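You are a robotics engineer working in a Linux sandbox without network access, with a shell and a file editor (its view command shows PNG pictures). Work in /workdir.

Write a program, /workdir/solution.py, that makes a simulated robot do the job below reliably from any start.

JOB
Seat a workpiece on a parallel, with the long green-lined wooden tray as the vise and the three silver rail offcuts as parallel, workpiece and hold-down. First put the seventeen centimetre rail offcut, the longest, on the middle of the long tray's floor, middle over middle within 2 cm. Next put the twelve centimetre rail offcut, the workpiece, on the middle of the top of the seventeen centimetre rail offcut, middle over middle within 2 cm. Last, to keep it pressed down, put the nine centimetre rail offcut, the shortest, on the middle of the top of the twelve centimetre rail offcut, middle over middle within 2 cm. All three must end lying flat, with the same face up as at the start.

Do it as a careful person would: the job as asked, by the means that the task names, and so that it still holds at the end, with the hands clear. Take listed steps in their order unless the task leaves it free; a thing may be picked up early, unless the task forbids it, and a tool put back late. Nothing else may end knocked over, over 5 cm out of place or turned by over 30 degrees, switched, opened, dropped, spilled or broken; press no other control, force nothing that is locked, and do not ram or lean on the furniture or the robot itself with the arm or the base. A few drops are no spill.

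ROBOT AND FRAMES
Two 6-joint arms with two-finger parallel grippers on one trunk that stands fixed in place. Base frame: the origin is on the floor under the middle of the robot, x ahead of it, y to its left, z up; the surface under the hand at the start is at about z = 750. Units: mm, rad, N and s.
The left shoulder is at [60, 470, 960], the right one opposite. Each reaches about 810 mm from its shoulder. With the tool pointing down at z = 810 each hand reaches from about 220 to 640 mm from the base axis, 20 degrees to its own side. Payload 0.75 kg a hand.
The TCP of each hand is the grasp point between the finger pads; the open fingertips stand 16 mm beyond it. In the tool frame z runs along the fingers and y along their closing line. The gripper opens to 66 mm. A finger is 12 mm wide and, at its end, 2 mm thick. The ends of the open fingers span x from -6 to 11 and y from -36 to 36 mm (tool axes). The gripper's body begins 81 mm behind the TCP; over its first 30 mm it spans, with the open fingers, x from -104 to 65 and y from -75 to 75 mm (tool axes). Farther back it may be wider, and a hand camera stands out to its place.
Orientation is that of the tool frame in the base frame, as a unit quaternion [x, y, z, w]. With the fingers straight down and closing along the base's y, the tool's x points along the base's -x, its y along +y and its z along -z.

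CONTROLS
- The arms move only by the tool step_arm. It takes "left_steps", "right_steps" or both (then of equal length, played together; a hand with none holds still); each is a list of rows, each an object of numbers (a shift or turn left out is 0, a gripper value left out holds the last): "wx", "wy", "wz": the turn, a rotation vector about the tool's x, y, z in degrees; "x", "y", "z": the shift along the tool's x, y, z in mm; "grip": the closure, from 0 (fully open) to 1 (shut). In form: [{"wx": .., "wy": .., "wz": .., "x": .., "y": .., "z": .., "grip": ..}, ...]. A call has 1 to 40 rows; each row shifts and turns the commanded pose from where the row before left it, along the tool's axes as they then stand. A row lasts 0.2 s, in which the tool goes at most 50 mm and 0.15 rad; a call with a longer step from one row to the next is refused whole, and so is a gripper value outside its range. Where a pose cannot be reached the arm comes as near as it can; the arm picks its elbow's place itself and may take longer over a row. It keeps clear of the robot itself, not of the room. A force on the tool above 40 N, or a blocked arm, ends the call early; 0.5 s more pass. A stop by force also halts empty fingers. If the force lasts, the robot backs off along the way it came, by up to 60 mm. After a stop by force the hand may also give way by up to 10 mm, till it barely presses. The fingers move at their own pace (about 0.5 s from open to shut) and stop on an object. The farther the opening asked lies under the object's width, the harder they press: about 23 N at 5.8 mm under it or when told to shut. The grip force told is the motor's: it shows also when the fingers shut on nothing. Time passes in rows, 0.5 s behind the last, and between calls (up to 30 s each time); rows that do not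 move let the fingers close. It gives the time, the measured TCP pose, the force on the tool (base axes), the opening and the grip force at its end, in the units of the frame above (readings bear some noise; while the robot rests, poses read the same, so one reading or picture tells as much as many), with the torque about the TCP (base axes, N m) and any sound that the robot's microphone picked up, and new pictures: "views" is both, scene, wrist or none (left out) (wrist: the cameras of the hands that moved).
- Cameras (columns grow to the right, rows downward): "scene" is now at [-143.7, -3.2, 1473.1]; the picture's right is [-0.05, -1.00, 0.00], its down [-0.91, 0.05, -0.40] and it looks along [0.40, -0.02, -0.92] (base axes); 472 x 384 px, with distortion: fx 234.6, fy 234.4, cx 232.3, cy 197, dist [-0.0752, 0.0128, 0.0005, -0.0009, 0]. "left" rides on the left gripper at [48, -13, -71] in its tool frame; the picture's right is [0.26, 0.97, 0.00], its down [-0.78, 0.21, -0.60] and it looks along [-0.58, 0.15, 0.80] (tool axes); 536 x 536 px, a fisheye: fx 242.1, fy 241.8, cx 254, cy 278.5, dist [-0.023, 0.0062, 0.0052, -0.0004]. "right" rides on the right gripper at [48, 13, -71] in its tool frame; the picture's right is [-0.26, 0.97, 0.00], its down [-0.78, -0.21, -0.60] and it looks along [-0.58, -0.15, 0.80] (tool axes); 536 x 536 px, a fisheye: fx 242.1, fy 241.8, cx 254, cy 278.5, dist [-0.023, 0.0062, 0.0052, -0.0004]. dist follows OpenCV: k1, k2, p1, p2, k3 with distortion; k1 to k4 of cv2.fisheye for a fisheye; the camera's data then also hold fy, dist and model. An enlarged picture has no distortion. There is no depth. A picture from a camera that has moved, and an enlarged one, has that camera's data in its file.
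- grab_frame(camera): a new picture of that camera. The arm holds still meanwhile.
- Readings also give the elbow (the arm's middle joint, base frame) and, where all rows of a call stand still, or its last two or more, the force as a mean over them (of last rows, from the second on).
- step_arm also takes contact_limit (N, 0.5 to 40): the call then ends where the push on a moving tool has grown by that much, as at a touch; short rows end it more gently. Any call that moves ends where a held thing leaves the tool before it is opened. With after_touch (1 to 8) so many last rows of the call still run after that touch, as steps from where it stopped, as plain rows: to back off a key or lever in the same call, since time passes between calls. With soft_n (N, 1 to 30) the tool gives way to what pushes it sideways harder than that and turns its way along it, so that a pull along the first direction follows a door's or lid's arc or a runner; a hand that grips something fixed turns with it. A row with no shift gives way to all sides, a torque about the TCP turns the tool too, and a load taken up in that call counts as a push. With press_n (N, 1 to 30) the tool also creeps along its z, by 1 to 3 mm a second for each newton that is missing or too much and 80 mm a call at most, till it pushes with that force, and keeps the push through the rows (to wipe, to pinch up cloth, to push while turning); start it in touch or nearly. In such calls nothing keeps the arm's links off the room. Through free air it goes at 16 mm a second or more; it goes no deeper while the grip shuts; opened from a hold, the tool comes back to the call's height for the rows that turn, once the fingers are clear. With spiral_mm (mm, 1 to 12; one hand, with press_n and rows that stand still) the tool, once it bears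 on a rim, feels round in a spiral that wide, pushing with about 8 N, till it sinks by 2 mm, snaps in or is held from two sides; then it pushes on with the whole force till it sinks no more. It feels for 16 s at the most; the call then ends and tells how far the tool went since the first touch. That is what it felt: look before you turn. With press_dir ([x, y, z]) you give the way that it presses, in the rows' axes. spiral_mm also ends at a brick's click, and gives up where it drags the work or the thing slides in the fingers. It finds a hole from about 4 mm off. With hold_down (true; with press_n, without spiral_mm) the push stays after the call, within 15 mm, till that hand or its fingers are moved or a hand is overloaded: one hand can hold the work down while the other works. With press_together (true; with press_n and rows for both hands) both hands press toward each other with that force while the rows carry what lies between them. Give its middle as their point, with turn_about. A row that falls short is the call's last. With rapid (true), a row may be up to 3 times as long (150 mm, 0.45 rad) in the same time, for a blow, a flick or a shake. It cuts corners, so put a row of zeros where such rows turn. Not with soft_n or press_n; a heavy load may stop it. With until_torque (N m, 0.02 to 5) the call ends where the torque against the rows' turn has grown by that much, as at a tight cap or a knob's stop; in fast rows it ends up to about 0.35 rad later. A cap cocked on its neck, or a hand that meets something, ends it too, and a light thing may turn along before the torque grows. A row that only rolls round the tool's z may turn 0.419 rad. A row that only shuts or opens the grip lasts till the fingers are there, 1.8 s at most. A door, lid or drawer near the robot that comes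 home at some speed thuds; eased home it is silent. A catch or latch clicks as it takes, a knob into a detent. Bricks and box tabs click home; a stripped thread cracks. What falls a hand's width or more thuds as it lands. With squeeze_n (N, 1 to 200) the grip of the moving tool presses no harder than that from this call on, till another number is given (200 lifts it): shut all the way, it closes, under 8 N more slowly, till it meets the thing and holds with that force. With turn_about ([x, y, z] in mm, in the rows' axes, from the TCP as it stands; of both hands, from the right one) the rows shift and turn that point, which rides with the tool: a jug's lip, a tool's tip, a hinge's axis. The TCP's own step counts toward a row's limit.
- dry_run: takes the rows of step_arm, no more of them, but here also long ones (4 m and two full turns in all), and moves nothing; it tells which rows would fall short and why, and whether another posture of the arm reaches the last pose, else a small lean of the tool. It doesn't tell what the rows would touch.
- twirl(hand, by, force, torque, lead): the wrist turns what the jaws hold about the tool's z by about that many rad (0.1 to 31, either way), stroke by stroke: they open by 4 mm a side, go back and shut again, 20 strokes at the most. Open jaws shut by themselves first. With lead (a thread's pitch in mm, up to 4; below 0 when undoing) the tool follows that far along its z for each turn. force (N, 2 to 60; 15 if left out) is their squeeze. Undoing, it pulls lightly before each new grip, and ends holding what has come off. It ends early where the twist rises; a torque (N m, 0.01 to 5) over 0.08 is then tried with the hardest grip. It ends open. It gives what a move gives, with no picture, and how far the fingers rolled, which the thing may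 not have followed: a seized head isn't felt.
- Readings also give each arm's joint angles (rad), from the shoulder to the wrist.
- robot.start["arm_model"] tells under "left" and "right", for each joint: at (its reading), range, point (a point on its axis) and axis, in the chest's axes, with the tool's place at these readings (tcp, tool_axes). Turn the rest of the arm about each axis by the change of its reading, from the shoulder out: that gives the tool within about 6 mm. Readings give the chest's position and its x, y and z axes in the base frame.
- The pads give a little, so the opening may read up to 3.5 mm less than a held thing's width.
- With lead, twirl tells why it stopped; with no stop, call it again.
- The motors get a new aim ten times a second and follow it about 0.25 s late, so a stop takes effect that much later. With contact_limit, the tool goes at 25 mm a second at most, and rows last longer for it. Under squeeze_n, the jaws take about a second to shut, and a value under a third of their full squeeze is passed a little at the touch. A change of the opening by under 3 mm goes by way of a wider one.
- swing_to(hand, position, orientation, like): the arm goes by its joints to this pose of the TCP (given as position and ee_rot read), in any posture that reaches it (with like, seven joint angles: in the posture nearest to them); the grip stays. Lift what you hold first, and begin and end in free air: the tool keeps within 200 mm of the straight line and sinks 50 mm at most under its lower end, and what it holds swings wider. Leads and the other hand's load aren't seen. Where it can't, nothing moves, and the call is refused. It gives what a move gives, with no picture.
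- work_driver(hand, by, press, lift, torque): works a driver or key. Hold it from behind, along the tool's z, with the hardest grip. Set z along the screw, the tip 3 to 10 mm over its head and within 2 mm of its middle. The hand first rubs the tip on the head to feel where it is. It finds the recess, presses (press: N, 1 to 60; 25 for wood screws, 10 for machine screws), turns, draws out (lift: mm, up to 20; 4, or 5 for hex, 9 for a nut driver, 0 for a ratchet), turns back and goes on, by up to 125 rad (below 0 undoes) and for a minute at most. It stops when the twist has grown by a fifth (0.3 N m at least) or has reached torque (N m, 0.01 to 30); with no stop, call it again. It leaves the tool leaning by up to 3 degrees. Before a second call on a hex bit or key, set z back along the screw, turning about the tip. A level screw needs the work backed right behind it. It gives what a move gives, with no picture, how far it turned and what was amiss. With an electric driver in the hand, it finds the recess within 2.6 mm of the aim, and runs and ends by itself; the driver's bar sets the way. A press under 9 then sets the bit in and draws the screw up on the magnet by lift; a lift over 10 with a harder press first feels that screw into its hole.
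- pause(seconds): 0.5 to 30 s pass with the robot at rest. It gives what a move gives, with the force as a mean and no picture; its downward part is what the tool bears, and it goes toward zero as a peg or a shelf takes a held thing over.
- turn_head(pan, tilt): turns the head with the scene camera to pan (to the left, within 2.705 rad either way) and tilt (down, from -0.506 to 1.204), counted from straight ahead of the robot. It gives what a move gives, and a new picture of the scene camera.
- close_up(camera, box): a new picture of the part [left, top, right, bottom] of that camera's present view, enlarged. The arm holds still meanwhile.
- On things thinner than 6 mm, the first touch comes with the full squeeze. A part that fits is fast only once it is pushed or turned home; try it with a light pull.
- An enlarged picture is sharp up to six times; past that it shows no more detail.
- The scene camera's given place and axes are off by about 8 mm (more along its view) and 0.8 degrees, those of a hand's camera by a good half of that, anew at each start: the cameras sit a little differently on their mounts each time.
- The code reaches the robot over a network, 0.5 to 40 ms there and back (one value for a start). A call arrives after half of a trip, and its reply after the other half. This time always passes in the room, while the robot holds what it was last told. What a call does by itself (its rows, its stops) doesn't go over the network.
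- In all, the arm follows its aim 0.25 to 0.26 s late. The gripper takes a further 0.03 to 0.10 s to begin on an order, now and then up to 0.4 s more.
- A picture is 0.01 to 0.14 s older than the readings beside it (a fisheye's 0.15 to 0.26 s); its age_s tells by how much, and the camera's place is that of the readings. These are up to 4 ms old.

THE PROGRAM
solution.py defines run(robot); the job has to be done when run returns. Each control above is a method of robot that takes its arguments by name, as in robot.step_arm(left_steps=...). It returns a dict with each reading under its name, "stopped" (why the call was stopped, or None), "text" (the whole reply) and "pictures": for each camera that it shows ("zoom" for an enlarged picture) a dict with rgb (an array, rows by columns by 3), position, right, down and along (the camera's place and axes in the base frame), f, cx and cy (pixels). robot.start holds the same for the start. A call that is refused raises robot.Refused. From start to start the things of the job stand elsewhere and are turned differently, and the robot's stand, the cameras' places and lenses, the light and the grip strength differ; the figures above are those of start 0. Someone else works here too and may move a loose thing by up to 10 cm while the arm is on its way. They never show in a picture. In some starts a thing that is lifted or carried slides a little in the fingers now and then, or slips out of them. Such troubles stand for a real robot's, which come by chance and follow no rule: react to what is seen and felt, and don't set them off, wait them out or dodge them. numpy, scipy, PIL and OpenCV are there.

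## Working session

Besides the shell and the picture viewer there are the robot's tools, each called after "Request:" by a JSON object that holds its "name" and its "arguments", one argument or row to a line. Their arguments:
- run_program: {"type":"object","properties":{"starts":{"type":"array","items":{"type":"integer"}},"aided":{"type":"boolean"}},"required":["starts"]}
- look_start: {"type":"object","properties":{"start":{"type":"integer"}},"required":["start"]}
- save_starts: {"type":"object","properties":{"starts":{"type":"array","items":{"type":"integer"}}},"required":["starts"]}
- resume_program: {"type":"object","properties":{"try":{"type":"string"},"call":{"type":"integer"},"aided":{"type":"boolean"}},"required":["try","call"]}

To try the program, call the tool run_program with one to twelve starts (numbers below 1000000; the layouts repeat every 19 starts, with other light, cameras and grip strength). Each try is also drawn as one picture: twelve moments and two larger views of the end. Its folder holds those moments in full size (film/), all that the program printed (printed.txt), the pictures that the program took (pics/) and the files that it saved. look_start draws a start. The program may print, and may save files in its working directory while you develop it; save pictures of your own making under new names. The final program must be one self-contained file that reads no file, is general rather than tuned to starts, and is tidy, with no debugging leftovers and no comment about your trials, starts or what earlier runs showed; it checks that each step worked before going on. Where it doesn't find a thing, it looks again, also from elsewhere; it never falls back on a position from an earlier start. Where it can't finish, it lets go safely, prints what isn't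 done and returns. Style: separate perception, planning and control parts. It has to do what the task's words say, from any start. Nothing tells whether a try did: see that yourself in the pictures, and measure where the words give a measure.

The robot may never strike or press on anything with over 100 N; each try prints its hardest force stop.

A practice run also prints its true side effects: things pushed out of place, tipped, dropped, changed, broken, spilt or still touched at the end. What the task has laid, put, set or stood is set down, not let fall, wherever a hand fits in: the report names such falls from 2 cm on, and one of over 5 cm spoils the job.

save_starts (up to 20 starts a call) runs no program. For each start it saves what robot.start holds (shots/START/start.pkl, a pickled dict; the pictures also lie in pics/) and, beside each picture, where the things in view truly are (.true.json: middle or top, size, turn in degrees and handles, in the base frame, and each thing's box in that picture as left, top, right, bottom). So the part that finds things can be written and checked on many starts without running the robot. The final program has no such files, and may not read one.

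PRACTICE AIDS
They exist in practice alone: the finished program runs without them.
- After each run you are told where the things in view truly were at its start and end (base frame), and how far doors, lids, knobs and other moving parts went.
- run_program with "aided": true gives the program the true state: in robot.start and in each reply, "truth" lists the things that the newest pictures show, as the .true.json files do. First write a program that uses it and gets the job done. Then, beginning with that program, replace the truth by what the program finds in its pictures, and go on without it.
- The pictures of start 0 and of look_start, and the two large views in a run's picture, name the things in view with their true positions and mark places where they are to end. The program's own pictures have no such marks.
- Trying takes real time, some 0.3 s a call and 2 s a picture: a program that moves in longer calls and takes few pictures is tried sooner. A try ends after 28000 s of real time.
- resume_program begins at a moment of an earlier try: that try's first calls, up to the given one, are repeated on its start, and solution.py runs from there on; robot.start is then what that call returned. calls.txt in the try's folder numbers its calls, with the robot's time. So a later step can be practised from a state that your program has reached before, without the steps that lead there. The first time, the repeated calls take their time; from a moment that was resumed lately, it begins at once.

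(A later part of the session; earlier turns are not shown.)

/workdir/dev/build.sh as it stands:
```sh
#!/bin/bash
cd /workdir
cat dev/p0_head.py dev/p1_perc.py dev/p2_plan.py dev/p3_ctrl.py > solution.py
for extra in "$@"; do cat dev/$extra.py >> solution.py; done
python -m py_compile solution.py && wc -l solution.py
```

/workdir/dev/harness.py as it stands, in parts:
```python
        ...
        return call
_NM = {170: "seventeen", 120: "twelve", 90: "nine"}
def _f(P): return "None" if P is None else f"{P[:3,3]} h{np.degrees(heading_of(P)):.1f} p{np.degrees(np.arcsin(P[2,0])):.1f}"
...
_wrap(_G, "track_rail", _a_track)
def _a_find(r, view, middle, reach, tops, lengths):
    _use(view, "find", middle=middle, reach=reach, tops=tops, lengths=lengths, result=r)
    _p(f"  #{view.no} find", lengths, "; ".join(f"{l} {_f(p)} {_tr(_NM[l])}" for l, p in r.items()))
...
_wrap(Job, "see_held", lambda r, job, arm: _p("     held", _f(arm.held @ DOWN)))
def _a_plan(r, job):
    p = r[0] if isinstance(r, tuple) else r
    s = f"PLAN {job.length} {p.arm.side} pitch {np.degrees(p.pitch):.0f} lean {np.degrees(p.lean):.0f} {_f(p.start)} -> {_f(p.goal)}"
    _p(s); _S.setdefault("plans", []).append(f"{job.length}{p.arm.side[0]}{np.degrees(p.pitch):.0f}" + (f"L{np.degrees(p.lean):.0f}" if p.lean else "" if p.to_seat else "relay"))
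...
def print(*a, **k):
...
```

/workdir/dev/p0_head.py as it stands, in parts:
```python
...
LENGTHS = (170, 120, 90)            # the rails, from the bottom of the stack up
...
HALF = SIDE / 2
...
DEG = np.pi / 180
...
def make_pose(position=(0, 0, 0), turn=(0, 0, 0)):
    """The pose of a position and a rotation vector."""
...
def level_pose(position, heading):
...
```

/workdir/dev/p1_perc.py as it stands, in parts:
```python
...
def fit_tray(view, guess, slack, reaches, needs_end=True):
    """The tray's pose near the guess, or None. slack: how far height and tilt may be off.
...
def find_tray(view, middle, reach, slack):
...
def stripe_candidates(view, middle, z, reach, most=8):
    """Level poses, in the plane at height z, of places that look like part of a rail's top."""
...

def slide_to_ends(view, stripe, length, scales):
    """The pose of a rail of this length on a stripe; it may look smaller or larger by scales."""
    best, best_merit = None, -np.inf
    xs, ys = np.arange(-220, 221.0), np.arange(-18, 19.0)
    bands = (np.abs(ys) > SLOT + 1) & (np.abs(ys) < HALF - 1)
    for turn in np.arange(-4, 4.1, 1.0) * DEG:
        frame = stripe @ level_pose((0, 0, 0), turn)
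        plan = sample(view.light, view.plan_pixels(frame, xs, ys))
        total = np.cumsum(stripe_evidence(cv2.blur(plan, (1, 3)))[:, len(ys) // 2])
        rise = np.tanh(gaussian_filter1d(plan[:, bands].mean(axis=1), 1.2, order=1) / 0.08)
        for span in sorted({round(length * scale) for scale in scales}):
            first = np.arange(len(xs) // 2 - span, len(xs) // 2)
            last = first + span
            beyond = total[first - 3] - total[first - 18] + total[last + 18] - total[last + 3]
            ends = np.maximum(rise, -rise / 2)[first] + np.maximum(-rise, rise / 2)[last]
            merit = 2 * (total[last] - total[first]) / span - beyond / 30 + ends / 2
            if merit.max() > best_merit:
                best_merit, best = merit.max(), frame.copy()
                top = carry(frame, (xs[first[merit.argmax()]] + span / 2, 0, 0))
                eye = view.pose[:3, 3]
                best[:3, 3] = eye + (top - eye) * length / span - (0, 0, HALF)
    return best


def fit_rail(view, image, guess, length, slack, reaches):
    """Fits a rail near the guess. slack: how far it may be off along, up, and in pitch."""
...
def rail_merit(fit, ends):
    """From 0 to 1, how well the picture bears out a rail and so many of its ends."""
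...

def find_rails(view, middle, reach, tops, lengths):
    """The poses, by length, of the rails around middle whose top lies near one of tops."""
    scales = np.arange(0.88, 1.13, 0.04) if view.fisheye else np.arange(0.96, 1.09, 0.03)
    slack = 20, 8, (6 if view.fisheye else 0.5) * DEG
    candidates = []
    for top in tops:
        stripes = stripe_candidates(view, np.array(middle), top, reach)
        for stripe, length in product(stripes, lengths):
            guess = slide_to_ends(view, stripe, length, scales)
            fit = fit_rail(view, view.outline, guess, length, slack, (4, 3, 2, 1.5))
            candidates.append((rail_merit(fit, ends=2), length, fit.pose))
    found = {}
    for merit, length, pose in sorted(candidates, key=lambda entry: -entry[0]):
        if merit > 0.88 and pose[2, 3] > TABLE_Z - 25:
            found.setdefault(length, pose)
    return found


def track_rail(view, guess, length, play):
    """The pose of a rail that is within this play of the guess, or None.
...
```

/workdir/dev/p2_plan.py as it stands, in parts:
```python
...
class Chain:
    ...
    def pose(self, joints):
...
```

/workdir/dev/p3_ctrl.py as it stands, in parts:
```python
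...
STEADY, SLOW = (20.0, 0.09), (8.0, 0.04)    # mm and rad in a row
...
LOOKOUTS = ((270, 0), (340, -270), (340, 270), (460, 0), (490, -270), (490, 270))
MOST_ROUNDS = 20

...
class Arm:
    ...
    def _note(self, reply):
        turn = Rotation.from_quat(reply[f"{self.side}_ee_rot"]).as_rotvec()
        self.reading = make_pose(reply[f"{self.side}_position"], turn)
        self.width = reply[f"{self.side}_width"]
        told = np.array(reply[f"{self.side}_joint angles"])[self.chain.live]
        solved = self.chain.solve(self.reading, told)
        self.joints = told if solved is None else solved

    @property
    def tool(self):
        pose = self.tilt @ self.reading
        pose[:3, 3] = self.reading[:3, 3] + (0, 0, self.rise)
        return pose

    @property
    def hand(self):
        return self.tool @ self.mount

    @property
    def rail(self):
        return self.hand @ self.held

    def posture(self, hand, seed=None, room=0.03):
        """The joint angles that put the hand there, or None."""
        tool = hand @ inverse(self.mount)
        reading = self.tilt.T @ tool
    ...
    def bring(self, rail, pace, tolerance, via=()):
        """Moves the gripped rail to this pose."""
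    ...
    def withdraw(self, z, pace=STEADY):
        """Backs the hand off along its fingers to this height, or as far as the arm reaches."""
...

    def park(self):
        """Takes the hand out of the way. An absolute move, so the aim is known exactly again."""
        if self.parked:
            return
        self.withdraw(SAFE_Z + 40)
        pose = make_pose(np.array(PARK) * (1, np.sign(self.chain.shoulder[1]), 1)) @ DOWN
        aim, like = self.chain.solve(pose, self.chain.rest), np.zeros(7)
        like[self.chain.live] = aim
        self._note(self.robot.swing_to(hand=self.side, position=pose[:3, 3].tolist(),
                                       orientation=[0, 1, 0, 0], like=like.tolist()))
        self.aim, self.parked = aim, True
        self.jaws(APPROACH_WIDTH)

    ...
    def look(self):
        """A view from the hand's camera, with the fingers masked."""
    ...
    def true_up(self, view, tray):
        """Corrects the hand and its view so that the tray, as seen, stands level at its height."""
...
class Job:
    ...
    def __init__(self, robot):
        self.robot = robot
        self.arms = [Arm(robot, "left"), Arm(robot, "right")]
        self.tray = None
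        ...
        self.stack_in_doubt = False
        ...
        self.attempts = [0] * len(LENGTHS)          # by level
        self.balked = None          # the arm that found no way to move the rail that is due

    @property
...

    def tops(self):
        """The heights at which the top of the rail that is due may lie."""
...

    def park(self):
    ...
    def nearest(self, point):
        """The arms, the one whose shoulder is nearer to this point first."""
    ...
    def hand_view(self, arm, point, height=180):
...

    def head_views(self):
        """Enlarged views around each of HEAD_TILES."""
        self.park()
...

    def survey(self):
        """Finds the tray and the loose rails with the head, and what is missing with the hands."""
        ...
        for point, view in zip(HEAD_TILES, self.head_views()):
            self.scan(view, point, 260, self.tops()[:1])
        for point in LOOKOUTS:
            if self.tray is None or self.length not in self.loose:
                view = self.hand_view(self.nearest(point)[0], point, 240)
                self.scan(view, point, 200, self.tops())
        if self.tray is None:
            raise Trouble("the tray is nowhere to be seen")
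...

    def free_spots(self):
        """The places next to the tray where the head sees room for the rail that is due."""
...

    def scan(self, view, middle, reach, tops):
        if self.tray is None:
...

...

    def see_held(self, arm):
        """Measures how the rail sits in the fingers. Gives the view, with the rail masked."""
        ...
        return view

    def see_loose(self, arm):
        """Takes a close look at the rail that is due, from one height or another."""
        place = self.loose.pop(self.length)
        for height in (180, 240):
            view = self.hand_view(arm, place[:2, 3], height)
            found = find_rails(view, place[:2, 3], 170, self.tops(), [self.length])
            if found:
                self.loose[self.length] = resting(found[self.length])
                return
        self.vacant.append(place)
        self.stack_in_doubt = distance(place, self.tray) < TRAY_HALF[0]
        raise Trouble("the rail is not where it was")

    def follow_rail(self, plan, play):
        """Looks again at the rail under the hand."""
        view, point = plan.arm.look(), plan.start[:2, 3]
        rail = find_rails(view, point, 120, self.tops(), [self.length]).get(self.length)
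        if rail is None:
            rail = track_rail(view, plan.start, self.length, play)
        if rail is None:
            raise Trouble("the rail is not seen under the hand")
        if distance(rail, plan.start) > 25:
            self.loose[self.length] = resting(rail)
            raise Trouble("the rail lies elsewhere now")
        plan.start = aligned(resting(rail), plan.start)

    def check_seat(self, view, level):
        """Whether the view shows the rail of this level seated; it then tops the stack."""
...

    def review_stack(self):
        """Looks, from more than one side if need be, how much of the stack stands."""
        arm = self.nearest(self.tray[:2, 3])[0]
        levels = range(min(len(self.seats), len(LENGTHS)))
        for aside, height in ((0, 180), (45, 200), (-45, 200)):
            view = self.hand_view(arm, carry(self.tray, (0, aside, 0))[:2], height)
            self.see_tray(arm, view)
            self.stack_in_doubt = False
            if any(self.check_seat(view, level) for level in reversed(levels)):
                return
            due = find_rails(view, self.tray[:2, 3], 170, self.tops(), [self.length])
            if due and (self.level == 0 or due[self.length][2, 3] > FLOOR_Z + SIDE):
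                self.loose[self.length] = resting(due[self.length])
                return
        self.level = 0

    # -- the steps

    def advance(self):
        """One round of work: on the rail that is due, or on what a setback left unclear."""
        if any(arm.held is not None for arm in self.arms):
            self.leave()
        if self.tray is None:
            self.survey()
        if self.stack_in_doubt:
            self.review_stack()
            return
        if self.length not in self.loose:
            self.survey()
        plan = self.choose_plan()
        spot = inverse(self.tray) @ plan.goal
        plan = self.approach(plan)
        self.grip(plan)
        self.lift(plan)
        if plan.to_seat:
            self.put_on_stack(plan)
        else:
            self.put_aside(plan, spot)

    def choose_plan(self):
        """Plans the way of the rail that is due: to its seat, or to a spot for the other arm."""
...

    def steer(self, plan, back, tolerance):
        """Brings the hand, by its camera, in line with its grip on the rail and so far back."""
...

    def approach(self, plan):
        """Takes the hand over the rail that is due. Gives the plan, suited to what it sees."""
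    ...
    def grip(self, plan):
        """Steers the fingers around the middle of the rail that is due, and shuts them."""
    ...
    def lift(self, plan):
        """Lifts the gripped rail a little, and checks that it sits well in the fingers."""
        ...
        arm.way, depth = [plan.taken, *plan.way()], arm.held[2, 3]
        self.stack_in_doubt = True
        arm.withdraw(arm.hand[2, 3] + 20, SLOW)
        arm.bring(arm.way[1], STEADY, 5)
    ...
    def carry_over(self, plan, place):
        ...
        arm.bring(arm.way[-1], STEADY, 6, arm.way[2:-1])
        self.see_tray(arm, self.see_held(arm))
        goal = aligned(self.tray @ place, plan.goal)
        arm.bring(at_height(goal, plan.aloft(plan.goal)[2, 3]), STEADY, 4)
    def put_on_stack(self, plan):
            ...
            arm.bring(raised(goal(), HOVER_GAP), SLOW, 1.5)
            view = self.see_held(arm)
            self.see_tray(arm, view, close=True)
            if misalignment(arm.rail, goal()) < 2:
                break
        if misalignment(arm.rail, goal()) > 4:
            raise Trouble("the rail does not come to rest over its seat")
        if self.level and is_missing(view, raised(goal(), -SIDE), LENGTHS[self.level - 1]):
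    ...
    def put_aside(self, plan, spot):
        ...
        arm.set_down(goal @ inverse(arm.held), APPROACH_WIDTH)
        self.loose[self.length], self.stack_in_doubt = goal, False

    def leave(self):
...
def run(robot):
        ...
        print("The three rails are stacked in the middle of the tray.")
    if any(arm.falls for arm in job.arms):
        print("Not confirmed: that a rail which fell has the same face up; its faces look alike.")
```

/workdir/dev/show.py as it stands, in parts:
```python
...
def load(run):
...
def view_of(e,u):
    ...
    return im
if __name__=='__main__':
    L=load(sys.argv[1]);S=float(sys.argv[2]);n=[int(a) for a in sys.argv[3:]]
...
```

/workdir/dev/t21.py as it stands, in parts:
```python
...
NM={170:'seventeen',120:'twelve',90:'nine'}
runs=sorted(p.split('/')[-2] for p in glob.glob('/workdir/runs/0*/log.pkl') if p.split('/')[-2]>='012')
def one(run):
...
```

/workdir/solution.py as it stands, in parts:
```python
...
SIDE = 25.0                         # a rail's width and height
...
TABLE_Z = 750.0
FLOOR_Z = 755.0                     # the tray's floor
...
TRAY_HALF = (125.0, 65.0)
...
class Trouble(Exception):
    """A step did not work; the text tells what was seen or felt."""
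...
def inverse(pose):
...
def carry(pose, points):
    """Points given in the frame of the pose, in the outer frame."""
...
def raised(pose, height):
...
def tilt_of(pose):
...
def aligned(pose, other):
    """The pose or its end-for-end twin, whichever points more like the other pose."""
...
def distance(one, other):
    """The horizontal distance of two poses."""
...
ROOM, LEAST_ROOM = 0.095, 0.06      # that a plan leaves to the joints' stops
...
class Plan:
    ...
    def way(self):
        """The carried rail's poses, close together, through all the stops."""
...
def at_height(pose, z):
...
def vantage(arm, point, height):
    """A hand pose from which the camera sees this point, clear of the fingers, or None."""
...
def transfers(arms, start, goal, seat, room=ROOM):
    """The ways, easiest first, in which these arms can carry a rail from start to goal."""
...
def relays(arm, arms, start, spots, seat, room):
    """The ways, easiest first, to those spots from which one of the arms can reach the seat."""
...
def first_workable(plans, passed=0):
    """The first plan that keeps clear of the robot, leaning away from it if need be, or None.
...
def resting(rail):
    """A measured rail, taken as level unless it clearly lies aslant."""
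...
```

View /workdir/dev/a.png

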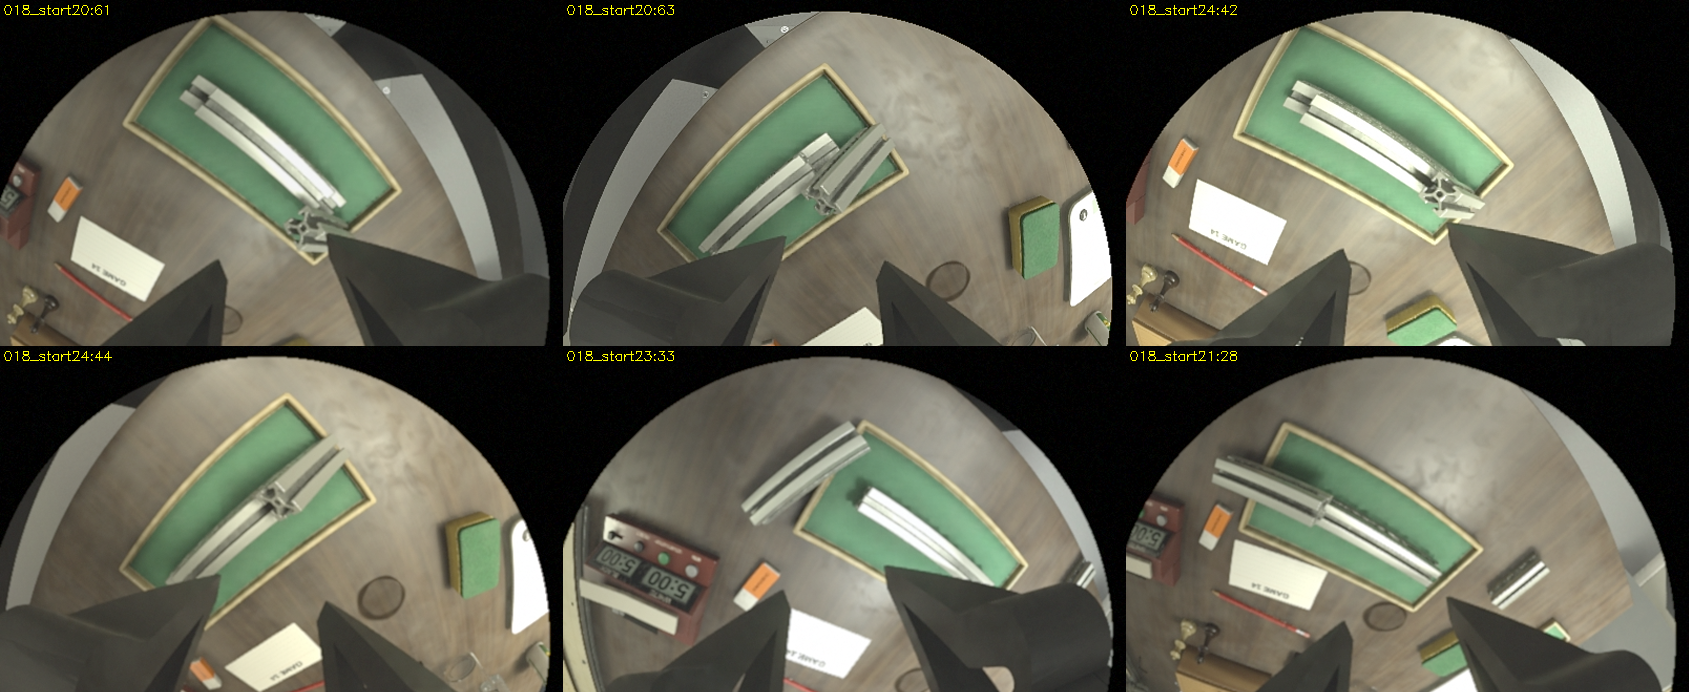

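```bash
cd /workdir/dev && cat > t22.py <<'E'
# slanted rails in logged hand pictures
from show import *
from multiprocessing import Pool
cv2.setNumThreads(1)
NM={170:'seventeen',120:'twelve',90:'nine'}
def sloped(view,stripe,slope):
    across=np.cross(stripe[:3,0],stripe[:3,3]-view.pose[:3,3])
    along=stripe[:3,0]+np.tan(slope)*np.array([0,0,1.])
    along-=stripe[:3,1]*(along@across)/(stripe[:3,1]@across)
    pitch=np.arctan2(along[2],np.hypot(*along[:2]))
    return level_pose(stripe[:3,3],np.arctan2(along[1],along[0]))@make_pose(turn=(0,-pitch,0))
def cands(view,middle,reach,tops,length,slopes):
    scales=np.arange(0.88,1.13,0.04);out=[]
    for top in tops:
        for stripe in stripe_candidates(view,np.array(middle),top,reach):
            for s in slopes:
                g=slide_to_ends(view,sloped(view,stripe,s*DEG),length,scales)
                f=fit_rail(view,view.outline,g,length,(20,8,6*DEG),(4,3,2,1.5))
                out.append((rail_merit(f,2),s,top,f))
    return sorted(out,key=lambda c:-c[0])
def cases():
    C=[]
    for p in sorted(glob.glob('/workdir/runs/0*/log.pkl')):
        run=p.split('/')[-2]
        if run<'017':continue
        seen=set()
        for i,e in enumerate(load(run)):
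            if e['picture'].get('model')!='fisheye' or not e['uses'] or any(u.get('held') for u in e['uses']):continue
            u=e['uses'][-1]
            for l in LENGTHS:
                T=u['truth'].get(NM[l])
                if T and 7<T.get('tilt',0)<85 and np.hypot(*(u['pose'][:2,3]-T['centre'][:2]))<130:
                    k=(l,tuple(T['centre']),*np.round(u['pose'][:3,3]/25))
                    if k not in seen: seen.add(k);C.append((run,i,l,T,view_of(e,u)))
    return C
def one(c):
    run,i,l,T,v=c;t=time.time()
    R=cands(v,T['centre'][:2],120,[777,805],l,SL)
    s=f"{run[1:3]}s{run[9:]}#{i} {l} tilt{T['tilt']} cam{v.pose[:3,3]-T['centre']} n{len(R)} {time.time()-t:.0f}s"
    for m,sl,top,f in R[:1]+[r for r in R if r[1]==0][:1]:
        s+=f" | {m:.2f} s{sl} p{np.degrees(np.arcsin(f.pose[2,0])):.0f} d{f.pose[:3,3]-T['centre']} "+' '.join('%.1f'%f.support[k] for k in('side','slot','front','back'))
    return s
SL=(0,-15,15,-30,30,-45,45)
if __name__=='__main__':
    np.set_printoptions(precision=0,suppress=True)
    C=cases()
    with Pool(2) as p: print('\n'.join(x.replace('. ',' ').replace('.]',']').replace('  ',' ') for x in p.map(one,C,1)))
E
python - <<'E'
def sub(f,a,b):
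    s=open(f).read();assert s.count(a)==1,(f,a,s.count(a));open(f,'w').write(s.replace(a,b))
sub('/workdir/dev/p1_perc.py','eye + (top - eye) * length / span - (0, 0, HALF)','eye + (top - eye) * length / span - HALF * frame[:3, 2]')
E
time python t22.py
```

```text
17s13#40 90 tilt13 cam[ -28 -103 214] n14 1s | 0.00 s0 p0 d[ 28 -106 -37] 0.2 0.4 0.5 0.4 | 0.00 s0 p0 d[ 28 -106 -37] 0.2 0.4 0.5 0.4
18s13#11 170 tilt9 cam[-25 50 214] n42 3s | 0.96 s15 p6 d[-2 -2 3] 1.0 1.0 1.0 0.8 | 0.94 s0 p3 d[-2 -2 -0] 1.0 1.0 1.0 0.5
18s13#12 170 tilt9 cam[-37 36 216] n42 3s | 0.97 s-15 p-2 d[-2 1 -5] 1.0 1.0 1.0 0.8 | 0.94 s0 p1 d[-2 1 -4] 1.0 1.0 1.0 0.5
18s13#13 170 tilt9 cam[-43 54 117] n42 3s | 0.94 s0 p3 d[-1 2 -3] 1.0 1.0 1.0 0.5 | 0.94 s0 p3 d[-1 2 -3] 1.0 1.0 1.0 0.5
18s13#14 170 tilt9 cam[-41 49 92] n42 3s | 0.74 s-30 p-2 d[-2 1 2] 0.6 0.9 1.0 0.6 | 0.00 s0 p4 d[-2 2 -3] 1.0 1.0 1.0 0.0
18s20#37 120 tilt17 cam[-29 48 215] n49 3s | 1.00 s30 p21 d[-8 6 9] 1.0 1.0 1.0 1.0 | 0.00 s0 p9 d[ -5  2 -13] 0.4 1.0 1.0 1.0
18s20#38 120 tilt17 cam[-30 48 275] n49 3s | 1.00 s15 p18 d[-6 5 4] 1.0 1.0 1.0 1.0 | 0.00 s0 p1 d[ -3  1 -24] 0.3 1.0 1.0 1.0
18s20#44 120 tilt17 cam[ 10 -6 213] n35 2s | 0.97 s15 p18 d[-4 6 -1] 1.0 1.0 0.8 1.0 | 0.92 s0 p7 d[-4 8 -6] 0.9 1.0 0.9 1.0
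18s20#45 120 tilt17 cam[-11 -51 114] n42 3s | 1.00 s0 p17 d[-2 -1 0] 1.0 1.0 1.0 1.0 | 1.00 s0 p17 d[-2 -1 0] 1.0 1.0 1.0 1.0
18s20#46 120 tilt17 cam[-12 -79 110] n35 2s | 0.98 s0 p15 d[ 4 -4 4] 1.0 1.0 1.0 1.0 | 0.98 s0 p15 d[ 4 -4 4] 1.0 1.0 1.0 1.0
18s20#47 120 tilt17 cam[ -6 -71 90] n35 3s | 0.94 s0 p17 d[ 2 -4 1] 0.9 1.0 0.8 1.0 | 0.94 s0 p17 d[ 2 -4 1] 0.9 1.0 0.8 1.0
18s20#61 90 tilt44 cam[ -43 -108 196] n28 2s | 0.55 s45 p46 d[-18 -15 -69] 0.6 0.5 0.5 0.6 | 0.00 s0 p0 d[ -26 -116  -1] 0.9 0.9 0.0 1.0
18s20#62 90 tilt44 cam[-69 -42 201] n49 3s | 0.61 s45 p41 d[ 1 -24  8] 0.6 0.7 0.5 0.6 | 0.00 s0 p-0 d[-12 -75 -19] 0.7 1.0 1.0 0.0
18s20#63 90 tilt44 cam[-27  3 200] n28 2s | 0.00 s0 p1 d[-20 -73 -12] 1.0 1.0 0.9 0.0 | 0.00 s0 p1 d[-20 -73 -12] 1.0 1.0 0.9 0.0
18s20#64 90 tilt44 cam[-42 25 263] n42 3s | 0.85 s-45 p-43 d[-26 -94 11] 0.9 1.0 0.5 0.7 | 0.62 s0 p0 d[-16 -49 -56] 0.6 0.7 0.8 0.5
18s20#65 90 tilt44 cam[-31 -90 197] n21 1s | 0.00 s0 p1 d[ -26 -115  -3] 0.9 1.0 0.0 1.0 | 0.00 s0 p1 d[ -26 -115  -3] 0.9 1.0 0.0 1.0
18s20#70 90 tilt44 cam[-112 -29 260] n63 4s | 0.90 s-15 p-15 d[ -27 -100  13] 1.0 1.0 0.5 1.0 | 0.88 s0 p-0 d[ 45 -4 -73] 0.9 1.0 0.5 0.9
18s20#73 90 tilt44 cam[ 35  3 250] n42 3s | 0.94 s-45 p-43 d[9 3 3] 1.0 1.0 0.7 0.9 | 0.00 s0 p0 d[-19 -88 -7] 1.0 1.0 0.5 0.0
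18s21#27 120 tilt15 cam[-72 50 193] n28 2s | 1.00 s15 p15 d[-0 10 -0] 1.0 1.0 1.0 1.0 | 0.97 s0 p9 d[ 1 11 -5] 1.0 1.0 0.8 1.0
18s21#28 120 tilt15 cam[-98 60 222] n28 2s | 0.99 s15 p15 d[-2 11 2] 1.0 1.0 1.0 1.0 | 0.99 s0 p9 d[ 4  8 -11] 1.0 1.0 1.0 1.0
18s21#29 120 tilt15 cam[-31 49 206] n28 2s | 0.71 s15 p16 d[ 6 130  4] 0.5 1.0 1.0 0.5 | 0.00 s0 p0 d[ 7  9 -44] 0.0 0.9 1.0 0.0
18s21#34 120 tilt15 cam[-71 72 192] n28 2s | 0.00 s0 p-0 d[ 17 10 -42] 0.0 1.0 0.5 0.0 | 0.00 s0 p-0 d[ 17 10 -42] 0.0 1.0 0.5 0.0
18s21#35 120 tilt15 cam[-89 55 254] n28 2s | 0.98 s15 p15 d[-1 10 2] 1.0 1.0 0.9 1.0 | 0.84 s0 p5 d[ 7  7 -17] 0.6 1.0 1.0 1.0
18s21#60 120 tilt12 cam[ -7 -97 281] n42 3s | 1.00 s15 p15 d[ 3 3 -4] 1.0 1.0 1.0 1.0 | 0.95 s0 p3 d[ 3 -0 6] 0.9 1.0 1.0 1.0
18s21#62 120 tilt12 cam[-60 98 214] n28 2s | 0.00 s0 p-1 d[ 11  9 -33] 0.1 0.9 0.6 0.0 | 0.00 s0 p-1 d[ 11  9 -33] 0.1 0.9 0.6 0.0
18s21#63 120 tilt12 cam[-12 -18 217] n49 4s | 1.00 s15 p15 d[2 6 2] 1.0 1.0 1.0 1.0 | 0.98 s0 p4 d[ 2 7 -1] 1.0 1.0 1.0 1.0
18s21#64 120 tilt12 cam[ -1 -96 98] n35 3s | 0.94 s0 p11 d[-6 6 -1] 1.0 1.0 0.6 1.0 | 0.94 s0 p11 d[-6 6 -1] 1.0 1.0 0.6 1.0
18s21#65 120 tilt12 cam[ -7 -112  73] n14 1s | 0.91 s15 p11 d[-8 5 -2] 0.9 1.0 0.6 1.0 | 0.00 s0 p8 d[-8 4 -5] 0.9 1.0 0.0 1.0
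18s21#66 120 tilt12 cam[ -9 -97 48] n21 2s | 0.56 s15 p13 d[-28 79 -8] 0.7 0.1 1.0 0.5 | 0.00 s0 p10 d[-7 5 -4] 0.9 1.0 0.0 1.0
18s21#70 120 tilt12 cam[-70 84 198] n28 2s | 0.00 s0 p1 d[ 11  3 -26] 0.2 1.0 1.0 0.0 | 0.00 s0 p1 d[ 11  3 -26] 0.2 1.0 1.0 0.0
18s21#71 120 tilt12 cam[-33  5 220] n28 2s | 1.00 s0 p8 d[ 3 8 -4] 1.0 1.0 1.0 1.0 | 1.00 s0 p8 d[ 3 8 -4] 1.0 1.0 1.0 1.0
18s21#72 120 tilt12 cam[ -0 -103  75] n21 2s | 0.87 s15 p12 d[-7 5 -3] 0.9 1.0 0.5 1.0 | 0.00 s0 p9 d[-7 5 -5] 0.9 1.0 0.0 1.0
18s21#74 120 tilt12 cam[-10 -96 50] n21 2s | 0.95 s0 p11 d[-7 5 -4] 1.0 0.9 0.8 1.0 | 0.95 s0 p11 d[-7 5 -4] 1.0 0.9 0.8 1.0
18s23#33 120 tilt19 cam[-17 26 230] n35 3s | 0.80 s-15 p-10 d[-10  2 -8] 0.9 0.6 1.0 0.5 | 0.00 s0 p1 d[-10  2 -10] 1.0 0.7 1.0 0.1
18s23#34 120 tilt19 cam[-15 23 286] n49 4s | 0.87 s0 p1 d[-9 2 -8] 1.0 0.8 1.0 0.5 | 0.87 s0 p1 d[-9 2 -8] 1.0 0.8 1.0 0.5
18s23#41 120 tilt19 cam[-55 -77 288] n35 3s | 0.94 s15 p18 d[-10 -4 15] 1.0 1.0 1.0 0.5 | 0.72 s0 p-1 d[-7 3 -5] 0.6 0.7 1.0 1.0
18s23#44 120 tilt19 cam[ 94 -72 290] n28 2s | 0.88 s45 p41 d[ 9 113 38] 0.9 1.0 0.8 0.5 | 0.00 s0 p-1 d[ 2 -2 17] 0.6 0.5 0.0 1.0
18s23#52 120 tilt19 cam[-55 -71 292] n35 2s | 0.94 s15 p16 d[-9 -2 11] 1.0 1.0 1.0 0.5 | 0.80 s0 p0 d[-7 2 -4] 0.6 1.0 1.0 1.0
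18s23#63 120 tilt19 cam[ 10 -22 229] n28 2s | 0.78 s-15 p-8 d[-8 1 -0] 0.9 0.6 0.5 1.0 | 0.77 s0 p2 d[-8 2 -5] 1.0 0.6 0.5 0.8
18s23#64 120 tilt19 cam[ 7 -20 292] n28 2s | 0.86 s15 p12 d[-8 2 -3] 1.0 0.6 0.9 1.0 | 0.83 s0 p1 d[-8 2 -4] 1.0 0.6 0.8 1.0
18s23#71 120 tilt19 cam[ 7 -20 286] n42 3s | 0.84 s15 p12 d[-8 2 -2] 1.0 0.6 0.8 1.0 | 0.83 s0 p1 d[-8 2 -4] 1.0 0.6 0.8 1.0
18s24#42 90 tilt46 cam[ -29 -117 201] n35 2s | 0.00 s0 p0 d[ 19 -113 -63] 0.0 0.5 0.0 1.0 | 0.00 s0 p0 d[ 19 -113 -63] 0.0 0.5 0.0 1.0
18s24#43 90 tilt46 cam[-38 -56 193] n28 2s | 0.94 s-45 p-44 d[ 1 6 -5] 1.0 0.9 0.8 1.0 | 0.00 s0 p-0 d[ 8 -69 -11] 1.0 0.9 0.6 0.0
18s24#44 90 tilt46 cam[-26 -11 200] n28 2s | 0.00 s0 p1 d[ 6 -84 -6] 1.0 1.0 0.8 0.0 | 0.00 s0 p1 d[ 6 -84 -6] 1.0 1.0 0.8 0.0
18s24#45 90 tilt46 cam[-28 -5 259] n28 2s | 0.92 s0 p-3 d[ 3 -86 15] 1.0 1.0 0.5 0.9 | 0.92 s0 p-3 d[ 3 -86 15] 1.0 1.0 0.5 0.9
18s24#46 90 tilt46 cam[ -29 -115 199] n35 3s | 0.00 s0 p-0 d[  9 -107 -25] 0.5 1.0 0.0 1.0 | 0.00 s0 p-0 d[  9 -107 -25] 0.5 1.0 0.0 1.0
18s24#57 90 tilt46 cam[ -36 -122 196] n14 1s | 0.00 s0 p1 d[ 17 -111 -60] 0.2 0.8 0.0 1.0 | 0.00 s0 p1 d[ 17 -111 -60] 0.2 0.8 0.0 1.0
18s25#64 90 tilt81 cam[-65 77 228] n56 4s | 0.94 s15 p12 d[-11  6 10] 1.0 1.0 1.0 0.5 | 0.93 s0 p3 d[-8 2 -0] 0.8 1.0 1.0 1.0
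18s25#65 90 tilt81 cam[-56 14 226] n56 4s | 1.00 s0 p-2 d[-5 2 3] 1.0 1.0 1.0 1.0 | 1.00 s0 p-2 d[-5 2 3] 1.0 1.0 1.0 1.0
18s25#66 90 tilt81 cam[ 26 18 138] n63 4s | 0.94 s0 p4 d[-2 0 -4] 1.0 1.0 1.0 0.6 | 0.94 s0 p4 d[-2 0 -4] 1.0 1.0 1.0 0.6
18s25#67 90 tilt81 cam[ 30 20 105] n42 3s | 0.94 s-15 p3 d[-2 1 -4] 1.0 1.0 1.0 0.5 | 0.00 s0 p4 d[-2 1 -4] 1.0 1.0 1.0 0.4
19s24#24 170 tilt17 cam[ 34 38 219] n14 2s | 0.00 s0 p8 d[15 82 -5] 0.5 0.5 0.5 0.0 | 0.00 s0 p8 d[15 82 -5] 0.5 0.5 0.5 0.0
19s24#25 170 tilt17 cam[ 2 47 242] n14 1s | 0.00 s0 p4 d[ -9  0 -17] 1.0 1.0 1.0 0.0 | 0.00 s0 p4 d[ -9  0 -17] 1.0 1.0 1.0 0.0
19s24#27 170 tilt17 cam[ 28 17 226] n21 2s | 0.70 s-30 p-26 d[-3 10 9] 0.6 0.8 1.0 0.8 | 0.00 s0 p3 d[ -8  5 -18] 1.0 1.0 1.0 0.0
19s24#28 170 tilt17 cam[ 15 -7 284] n28 3s | 0.89 s0 p1 d[-7 1 -5] 0.9 1.0 1.0 0.5 | 0.89 s0 p1 d[-7 1 -5] 0.9 1.0 1.0 0.5
19s24#29 170 tilt17 cam[-29 -46 122] n35 3s | 0.85 s15 p7 d[-7 -4 -3] 1.0 1.0 0.5 0.5 | 0.85 s0 p7 d[-6 -4 -3] 0.9 1.0 0.5 0.5
19s24#30 170 tilt17 cam[-32 -59 91] n35 3s | 0.00 s0 p3 d[11 51 2] 0.7 0.8 0.5 0.2 | 0.00 s0 p3 d[11 51 2] 0.7 0.8 0.5 0.2
real	1m15.022s
user	2m20.879s
sys	0m1.836s
```

```bash
cd /workdir/dev && python - <<'E'
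def sub(f,a,b):
    s=open(f).read();assert s.count(a)==1,(f,a,s.count(a));open(f,'w').write(s.replace(a,b))
def between(f,a,b,new):
    s=open(f).read();assert s.count(a)==1 and s.count(b)==1,(a,b);i,j=s.index(a),s.index(b);assert i<j;open(f,'w').write(s[:i]+new+s[j:])
sub('p1_perc.py','''def slide_to_ends(''','''def sloped(view, stripe, slope):
    """The pose that climbs by this angle and that the view shows on the same line as the stripe."""
    along, across = stripe[:3, 0] + (0, 0, np.tan(slope)), stripe[:3, 1]
    normal = np.cross(stripe[:3, 0], stripe[:3, 3] - view.pose[:3, 3])
    x, y, z = along - across * (along @ normal) / (across @ normal)
    pitch = make_pose(turn=(0, -np.arctan2(z, np.hypot(x, y)), 0))
    return level_pose(stripe[:3, 3], np.arctan2(y, x)) @ pitch


def slide_to_ends(''')
sub('p1_perc.py','def find_rails(view, middle, reach, tops, lengths):','def find_rails(view, middle, reach, tops, lengths, slopes=(0,)):')
sub('p1_perc.py','''        for stripe, length in product(stripes, lengths):
            guess = slide_to_ends(view, stripe, length, scales)
''','''        for stripe, length, slope in product(stripes, lengths, slopes):
            guess = slide_to_ends(view, sloped(view, stripe, slope), length, scales)
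''')
sub('p1_perc.py','''        if merit > 0.88 and pose[2, 3] > TABLE_Z - 25:
''','''        if merit > (0.88 if tilt_of(pose) < 10 * DEG else 0.92) and pose[2, 3] > TABLE_Z - 25:
''')
f='p3_ctrl.py'
sub(f,'MOST_ROUNDS = 20','''VIEWPOINTS = ((0, 0, 180), (-70, 0, 210), (0, 0, 240), (0, 55, 210), (0, -55, 210), (70, 0, 210))
SLOPES = np.array([0, -15, 15, -30, 30, -45, 45]) * DEG     # at which a fallen rail is sought
MOST_ROUNDS = 20''')
between(f,'    def tops(self):','    def park(self):\n        for arm','''    @property
    def falls(self):
        return sum(arm.falls for arm in self.arms)

    @property
    def detours(self):
        """How many ways of doing the due step to pass over: what fails twice is done another way."""
        return self.attempts[self.level] // 2

''')
sub(f,'''        self.balked = None          # the arm that found no way to move the rail that is due
''','''        self.balked = None          # the arm that found no way to move the rail that is due
''')
sub(f,'''    def head_views(self):
''','''    def views_around(self, arm, place):
        """Views of a place from above and then from its sides, as far as the arm reaches."""
        for x, y, height in np.roll(VIEWPOINTS, -self.detours, axis=0):
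            point = carry(place, (x, y, 0))[:2]
            if vantage(arm, point, height) is not None:
                yield self.hand_view(arm, point, height)

    def head_views(self):
''')
sub(f,'self.scan(view, point, 260, self.tops()[:1])','self.scan(view, point, 260)')
sub(f,'''                view = self.hand_view(self.nearest(point)[0], point, 240)
                self.scan(view, point, 200, self.tops())
''','''                self.scan(self.hand_view(self.nearest(point)[0], point, 240), point, 200)
''')
between(f,'    def scan(self','    def see_held(self','''    def rails_in(self, view, middle, reach, lengths):
        """The loose rails around middle. A hand's view is also searched on the stack and aslant."""
        tops, slopes = [TABLE_Z + SIDE + 2], SLOPES[:1]
        if view.fisheye:
            tops += [FLOOR_Z + SIDE * (n + 2) for n in range(self.level)]
            slopes = SLOPES if self.falls else slopes
        found = find_rails(view, middle, reach, tops, lengths, slopes)
        return {length: resting(pose) for length, pose in found.items()}

    def due_in(self, view, place, reach):
        """The pose of the rail that is due, if the view shows it around this place."""
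        return self.rails_in(view, place[:2, 3], reach, [self.length]).get(self.length)

    def scan(self, view, middle, reach):
        if self.tray is None:
            tray = find_tray(view, middle, reach, (10, (4 if view.fisheye else 0.3) * DEG))
            if tray is not None:
                self.tray, self.tray_seen_by = at_height(tray, FLOOR_Z), None
        missing = [length for length in LENGTHS[self.level:] if length not in self.loose]
        for length, pose in self.rails_in(view, middle, reach, missing).items():
            if view.fisheye or all(distance(pose, place) > 30 for place in self.vacant):
                self.loose[length] = at_height(pose, TABLE_Z + HALF)

    def tray_in(self, view, needs_end=True):
        """The tray's pose in a hand's view, or None."""
        slack = 8, 3 * DEG
        tray = fit_tray(view, self.tray, slack, (10, 6, 3, 2), needs_end)
        return find_tray(view, self.tray[:2, 3], 240, slack) if tray is None else tray

    def note_tray(self, arm, view, tray):
        """Takes the tray's pose from a hand's view, and corrects the hand by it."""
        if tray is None:
            self.tray = None
            raise Trouble("the tray is not where it was")
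        self.tray, self.tray_seen_by = aligned(arm.true_up(view, tray), self.tray), arm

    def see_tray(self, arm, view):
        self.note_tray(arm, view, self.tray_in(view))

''')
between(f,'    def see_loose(self','    def check_seat(self','''    def see_loose(self, arm):
        """Takes a close look at the rail that is due, from one side or another."""
        place = self.loose.pop(self.length)
        for view in self.views_around(arm, place):
            rail = self.due_in(view, place, 170)
            if rail is not None:
                self.loose[self.length] = rail
                return
        self.vacant.append(place)
        self.stack_in_doubt |= distance(place, self.tray) < TRAY_HALF[0]
        raise Trouble("the rail is not where it was")

    def follow_rail(self, plan, play):
        """Looks again at the rail under the hand."""
        view = plan.arm.look()
        rail = self.due_in(view, plan.start, 120)
        if rail is None:
            rail = track_rail(view, plan.start, self.length, play)
        if rail is None:
            raise Trouble("the rail is not seen under the hand")
        if distance(rail, plan.start) > 25:
            self.loose[self.length] = rail
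            raise Trouble("the rail lies elsewhere now")
        plan.start = aligned(resting(rail), plan.start)

''')
between(f,'    def review_stack(self','    def steer(self','''    def review_stack(self):
        """Looks how much of the stack stands. The doubt stays while the rail due lies on it."""
        arm = self.nearest(self.tray[:2, 3])[0]
        levels = range(min(len(self.seats), len(LENGTHS)))
        for view in islice(self.views_around(arm, self.tray), 4):
            self.see_tray(arm, view)
            if any(self.check_seat(view, level) for level in reversed(levels)):
                return
            rail = self.due_in(view, self.tray, 170)
            if rail is not None and (self.level == 0 or rail[2, 3] > FLOOR_Z + HALF + 7):
                self.loose[self.length], self.stack_in_doubt = rail, self.level > 0
                return
        self.level, self.stack_in_doubt = 0, False

    # -- the steps

    def advance(self):
        """One round of work: sorts out what a setback left unclear, and moves the rail due."""
        if any(arm.held is not None for arm in self.arms):
            self.leave()
        if self.tray is None:
            self.survey()
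        if self.stack_in_doubt:
            self.review_stack()
        if self.done:
            return
        if self.length not in self.loose:
            self.survey()
        covered = self.stack_in_doubt
        plan = self.choose_plan(aside=covered)
        spot = inverse(self.tray) @ plan.goal
        plan = self.approach(plan)
        self.grip(plan)
        self.stack_in_doubt = True
        self.lift(plan)
        if plan.to_seat:
            self.put_on_stack(plan)
        else:
            self.put_aside(plan, spot)
            self.stack_in_doubt = covered

    def choose_plan(self, aside):
        """Plans the way of the rail that is due: to its seat, or to a spot beside the tray."""
        def ends():
            start = self.loose[self.length]
            low = max(TABLE_Z + HALF - start[2, 3], 0)
            return raised(start, low), self.tray @ self.seats[self.level]

        def direct(room):
            return transfers([arm], start, seat, seat, room)

        def relayed(room):
            return relays(arm, self.arms, start, self.free_spots(), seat, room)

        start, seat = ends()
        arms = [arm for arm in self.nearest(start[:2, 3])
                if arm is not self.balked and vantage(arm, start[:2, 3], 180) is not None]
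        arms = arms or self.nearest(start[:2, 3])
        arm = next((plan.arm for plan in transfers(arms, start, seat, seat)), arms[0])
        if self.tray_seen_by is not arm:
            self.see_tray(arm, self.hand_view(arm, self.tray[:2, 3]))
        self.see_loose(arm)
        start, seat = ends()
        passed = self.detours
        self.attempts[self.level] += 1
        for room, ways in product((ROOM, LEAST_ROOM), (relayed, direct) if aside else (direct, relayed)):
            plan = first_workable(ways(room), passed)
            if plan is not None:
                self.balked = None
                return plan
        self.balked = arm
        raise Trouble(f"the {arm.side} arm has no way to move the rail")

''')
sub(f,'''        self.stack_in_doubt = True
        arm.withdraw(''','''        arm.withdraw(''')
sub(f,'''        self.see_tray(arm, self.see_held(arm))
''','''        view = self.see_held(arm)
        if self.tray_in(view, plan.to_seat) is None:
            arm.bring(arm.way[-1] @ make_pose((-25, 0, 10)), STEADY, 6)
            view = self.see_held(arm)
        self.note_tray(arm, view, self.tray_in(view, plan.to_seat))
''')
sub(f,'''            self.see_tray(arm, view, close=True)
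''','''            tray = fit_tray(view, self.tray, (3, 0.7 * DEG), (10, 6, 3, 2), needs_end=False)
            self.note_tray(arm, view, tray)
''')
sub(f,'self.loose[self.length], self.stack_in_doubt = goal, False','self.loose[self.length] = goal')
sub(f,'    if any(arm.falls for arm in job.arms):','    if job.falls:')
sub('harness.py','def _a_find(r, view, middle, reach, tops, lengths):','def _a_find(r, view, middle, reach, tops, lengths, slopes):')
sub('harness.py','def _a_plan(r, job):','def _a_plan(r, job, aside):')
E
grep -n "tops()" p3_ctrl.py; ./build.sh harness drop; python -m pyflakes ../solution.py 2>/dev/null | head
```

```text
1565 solution.py
```

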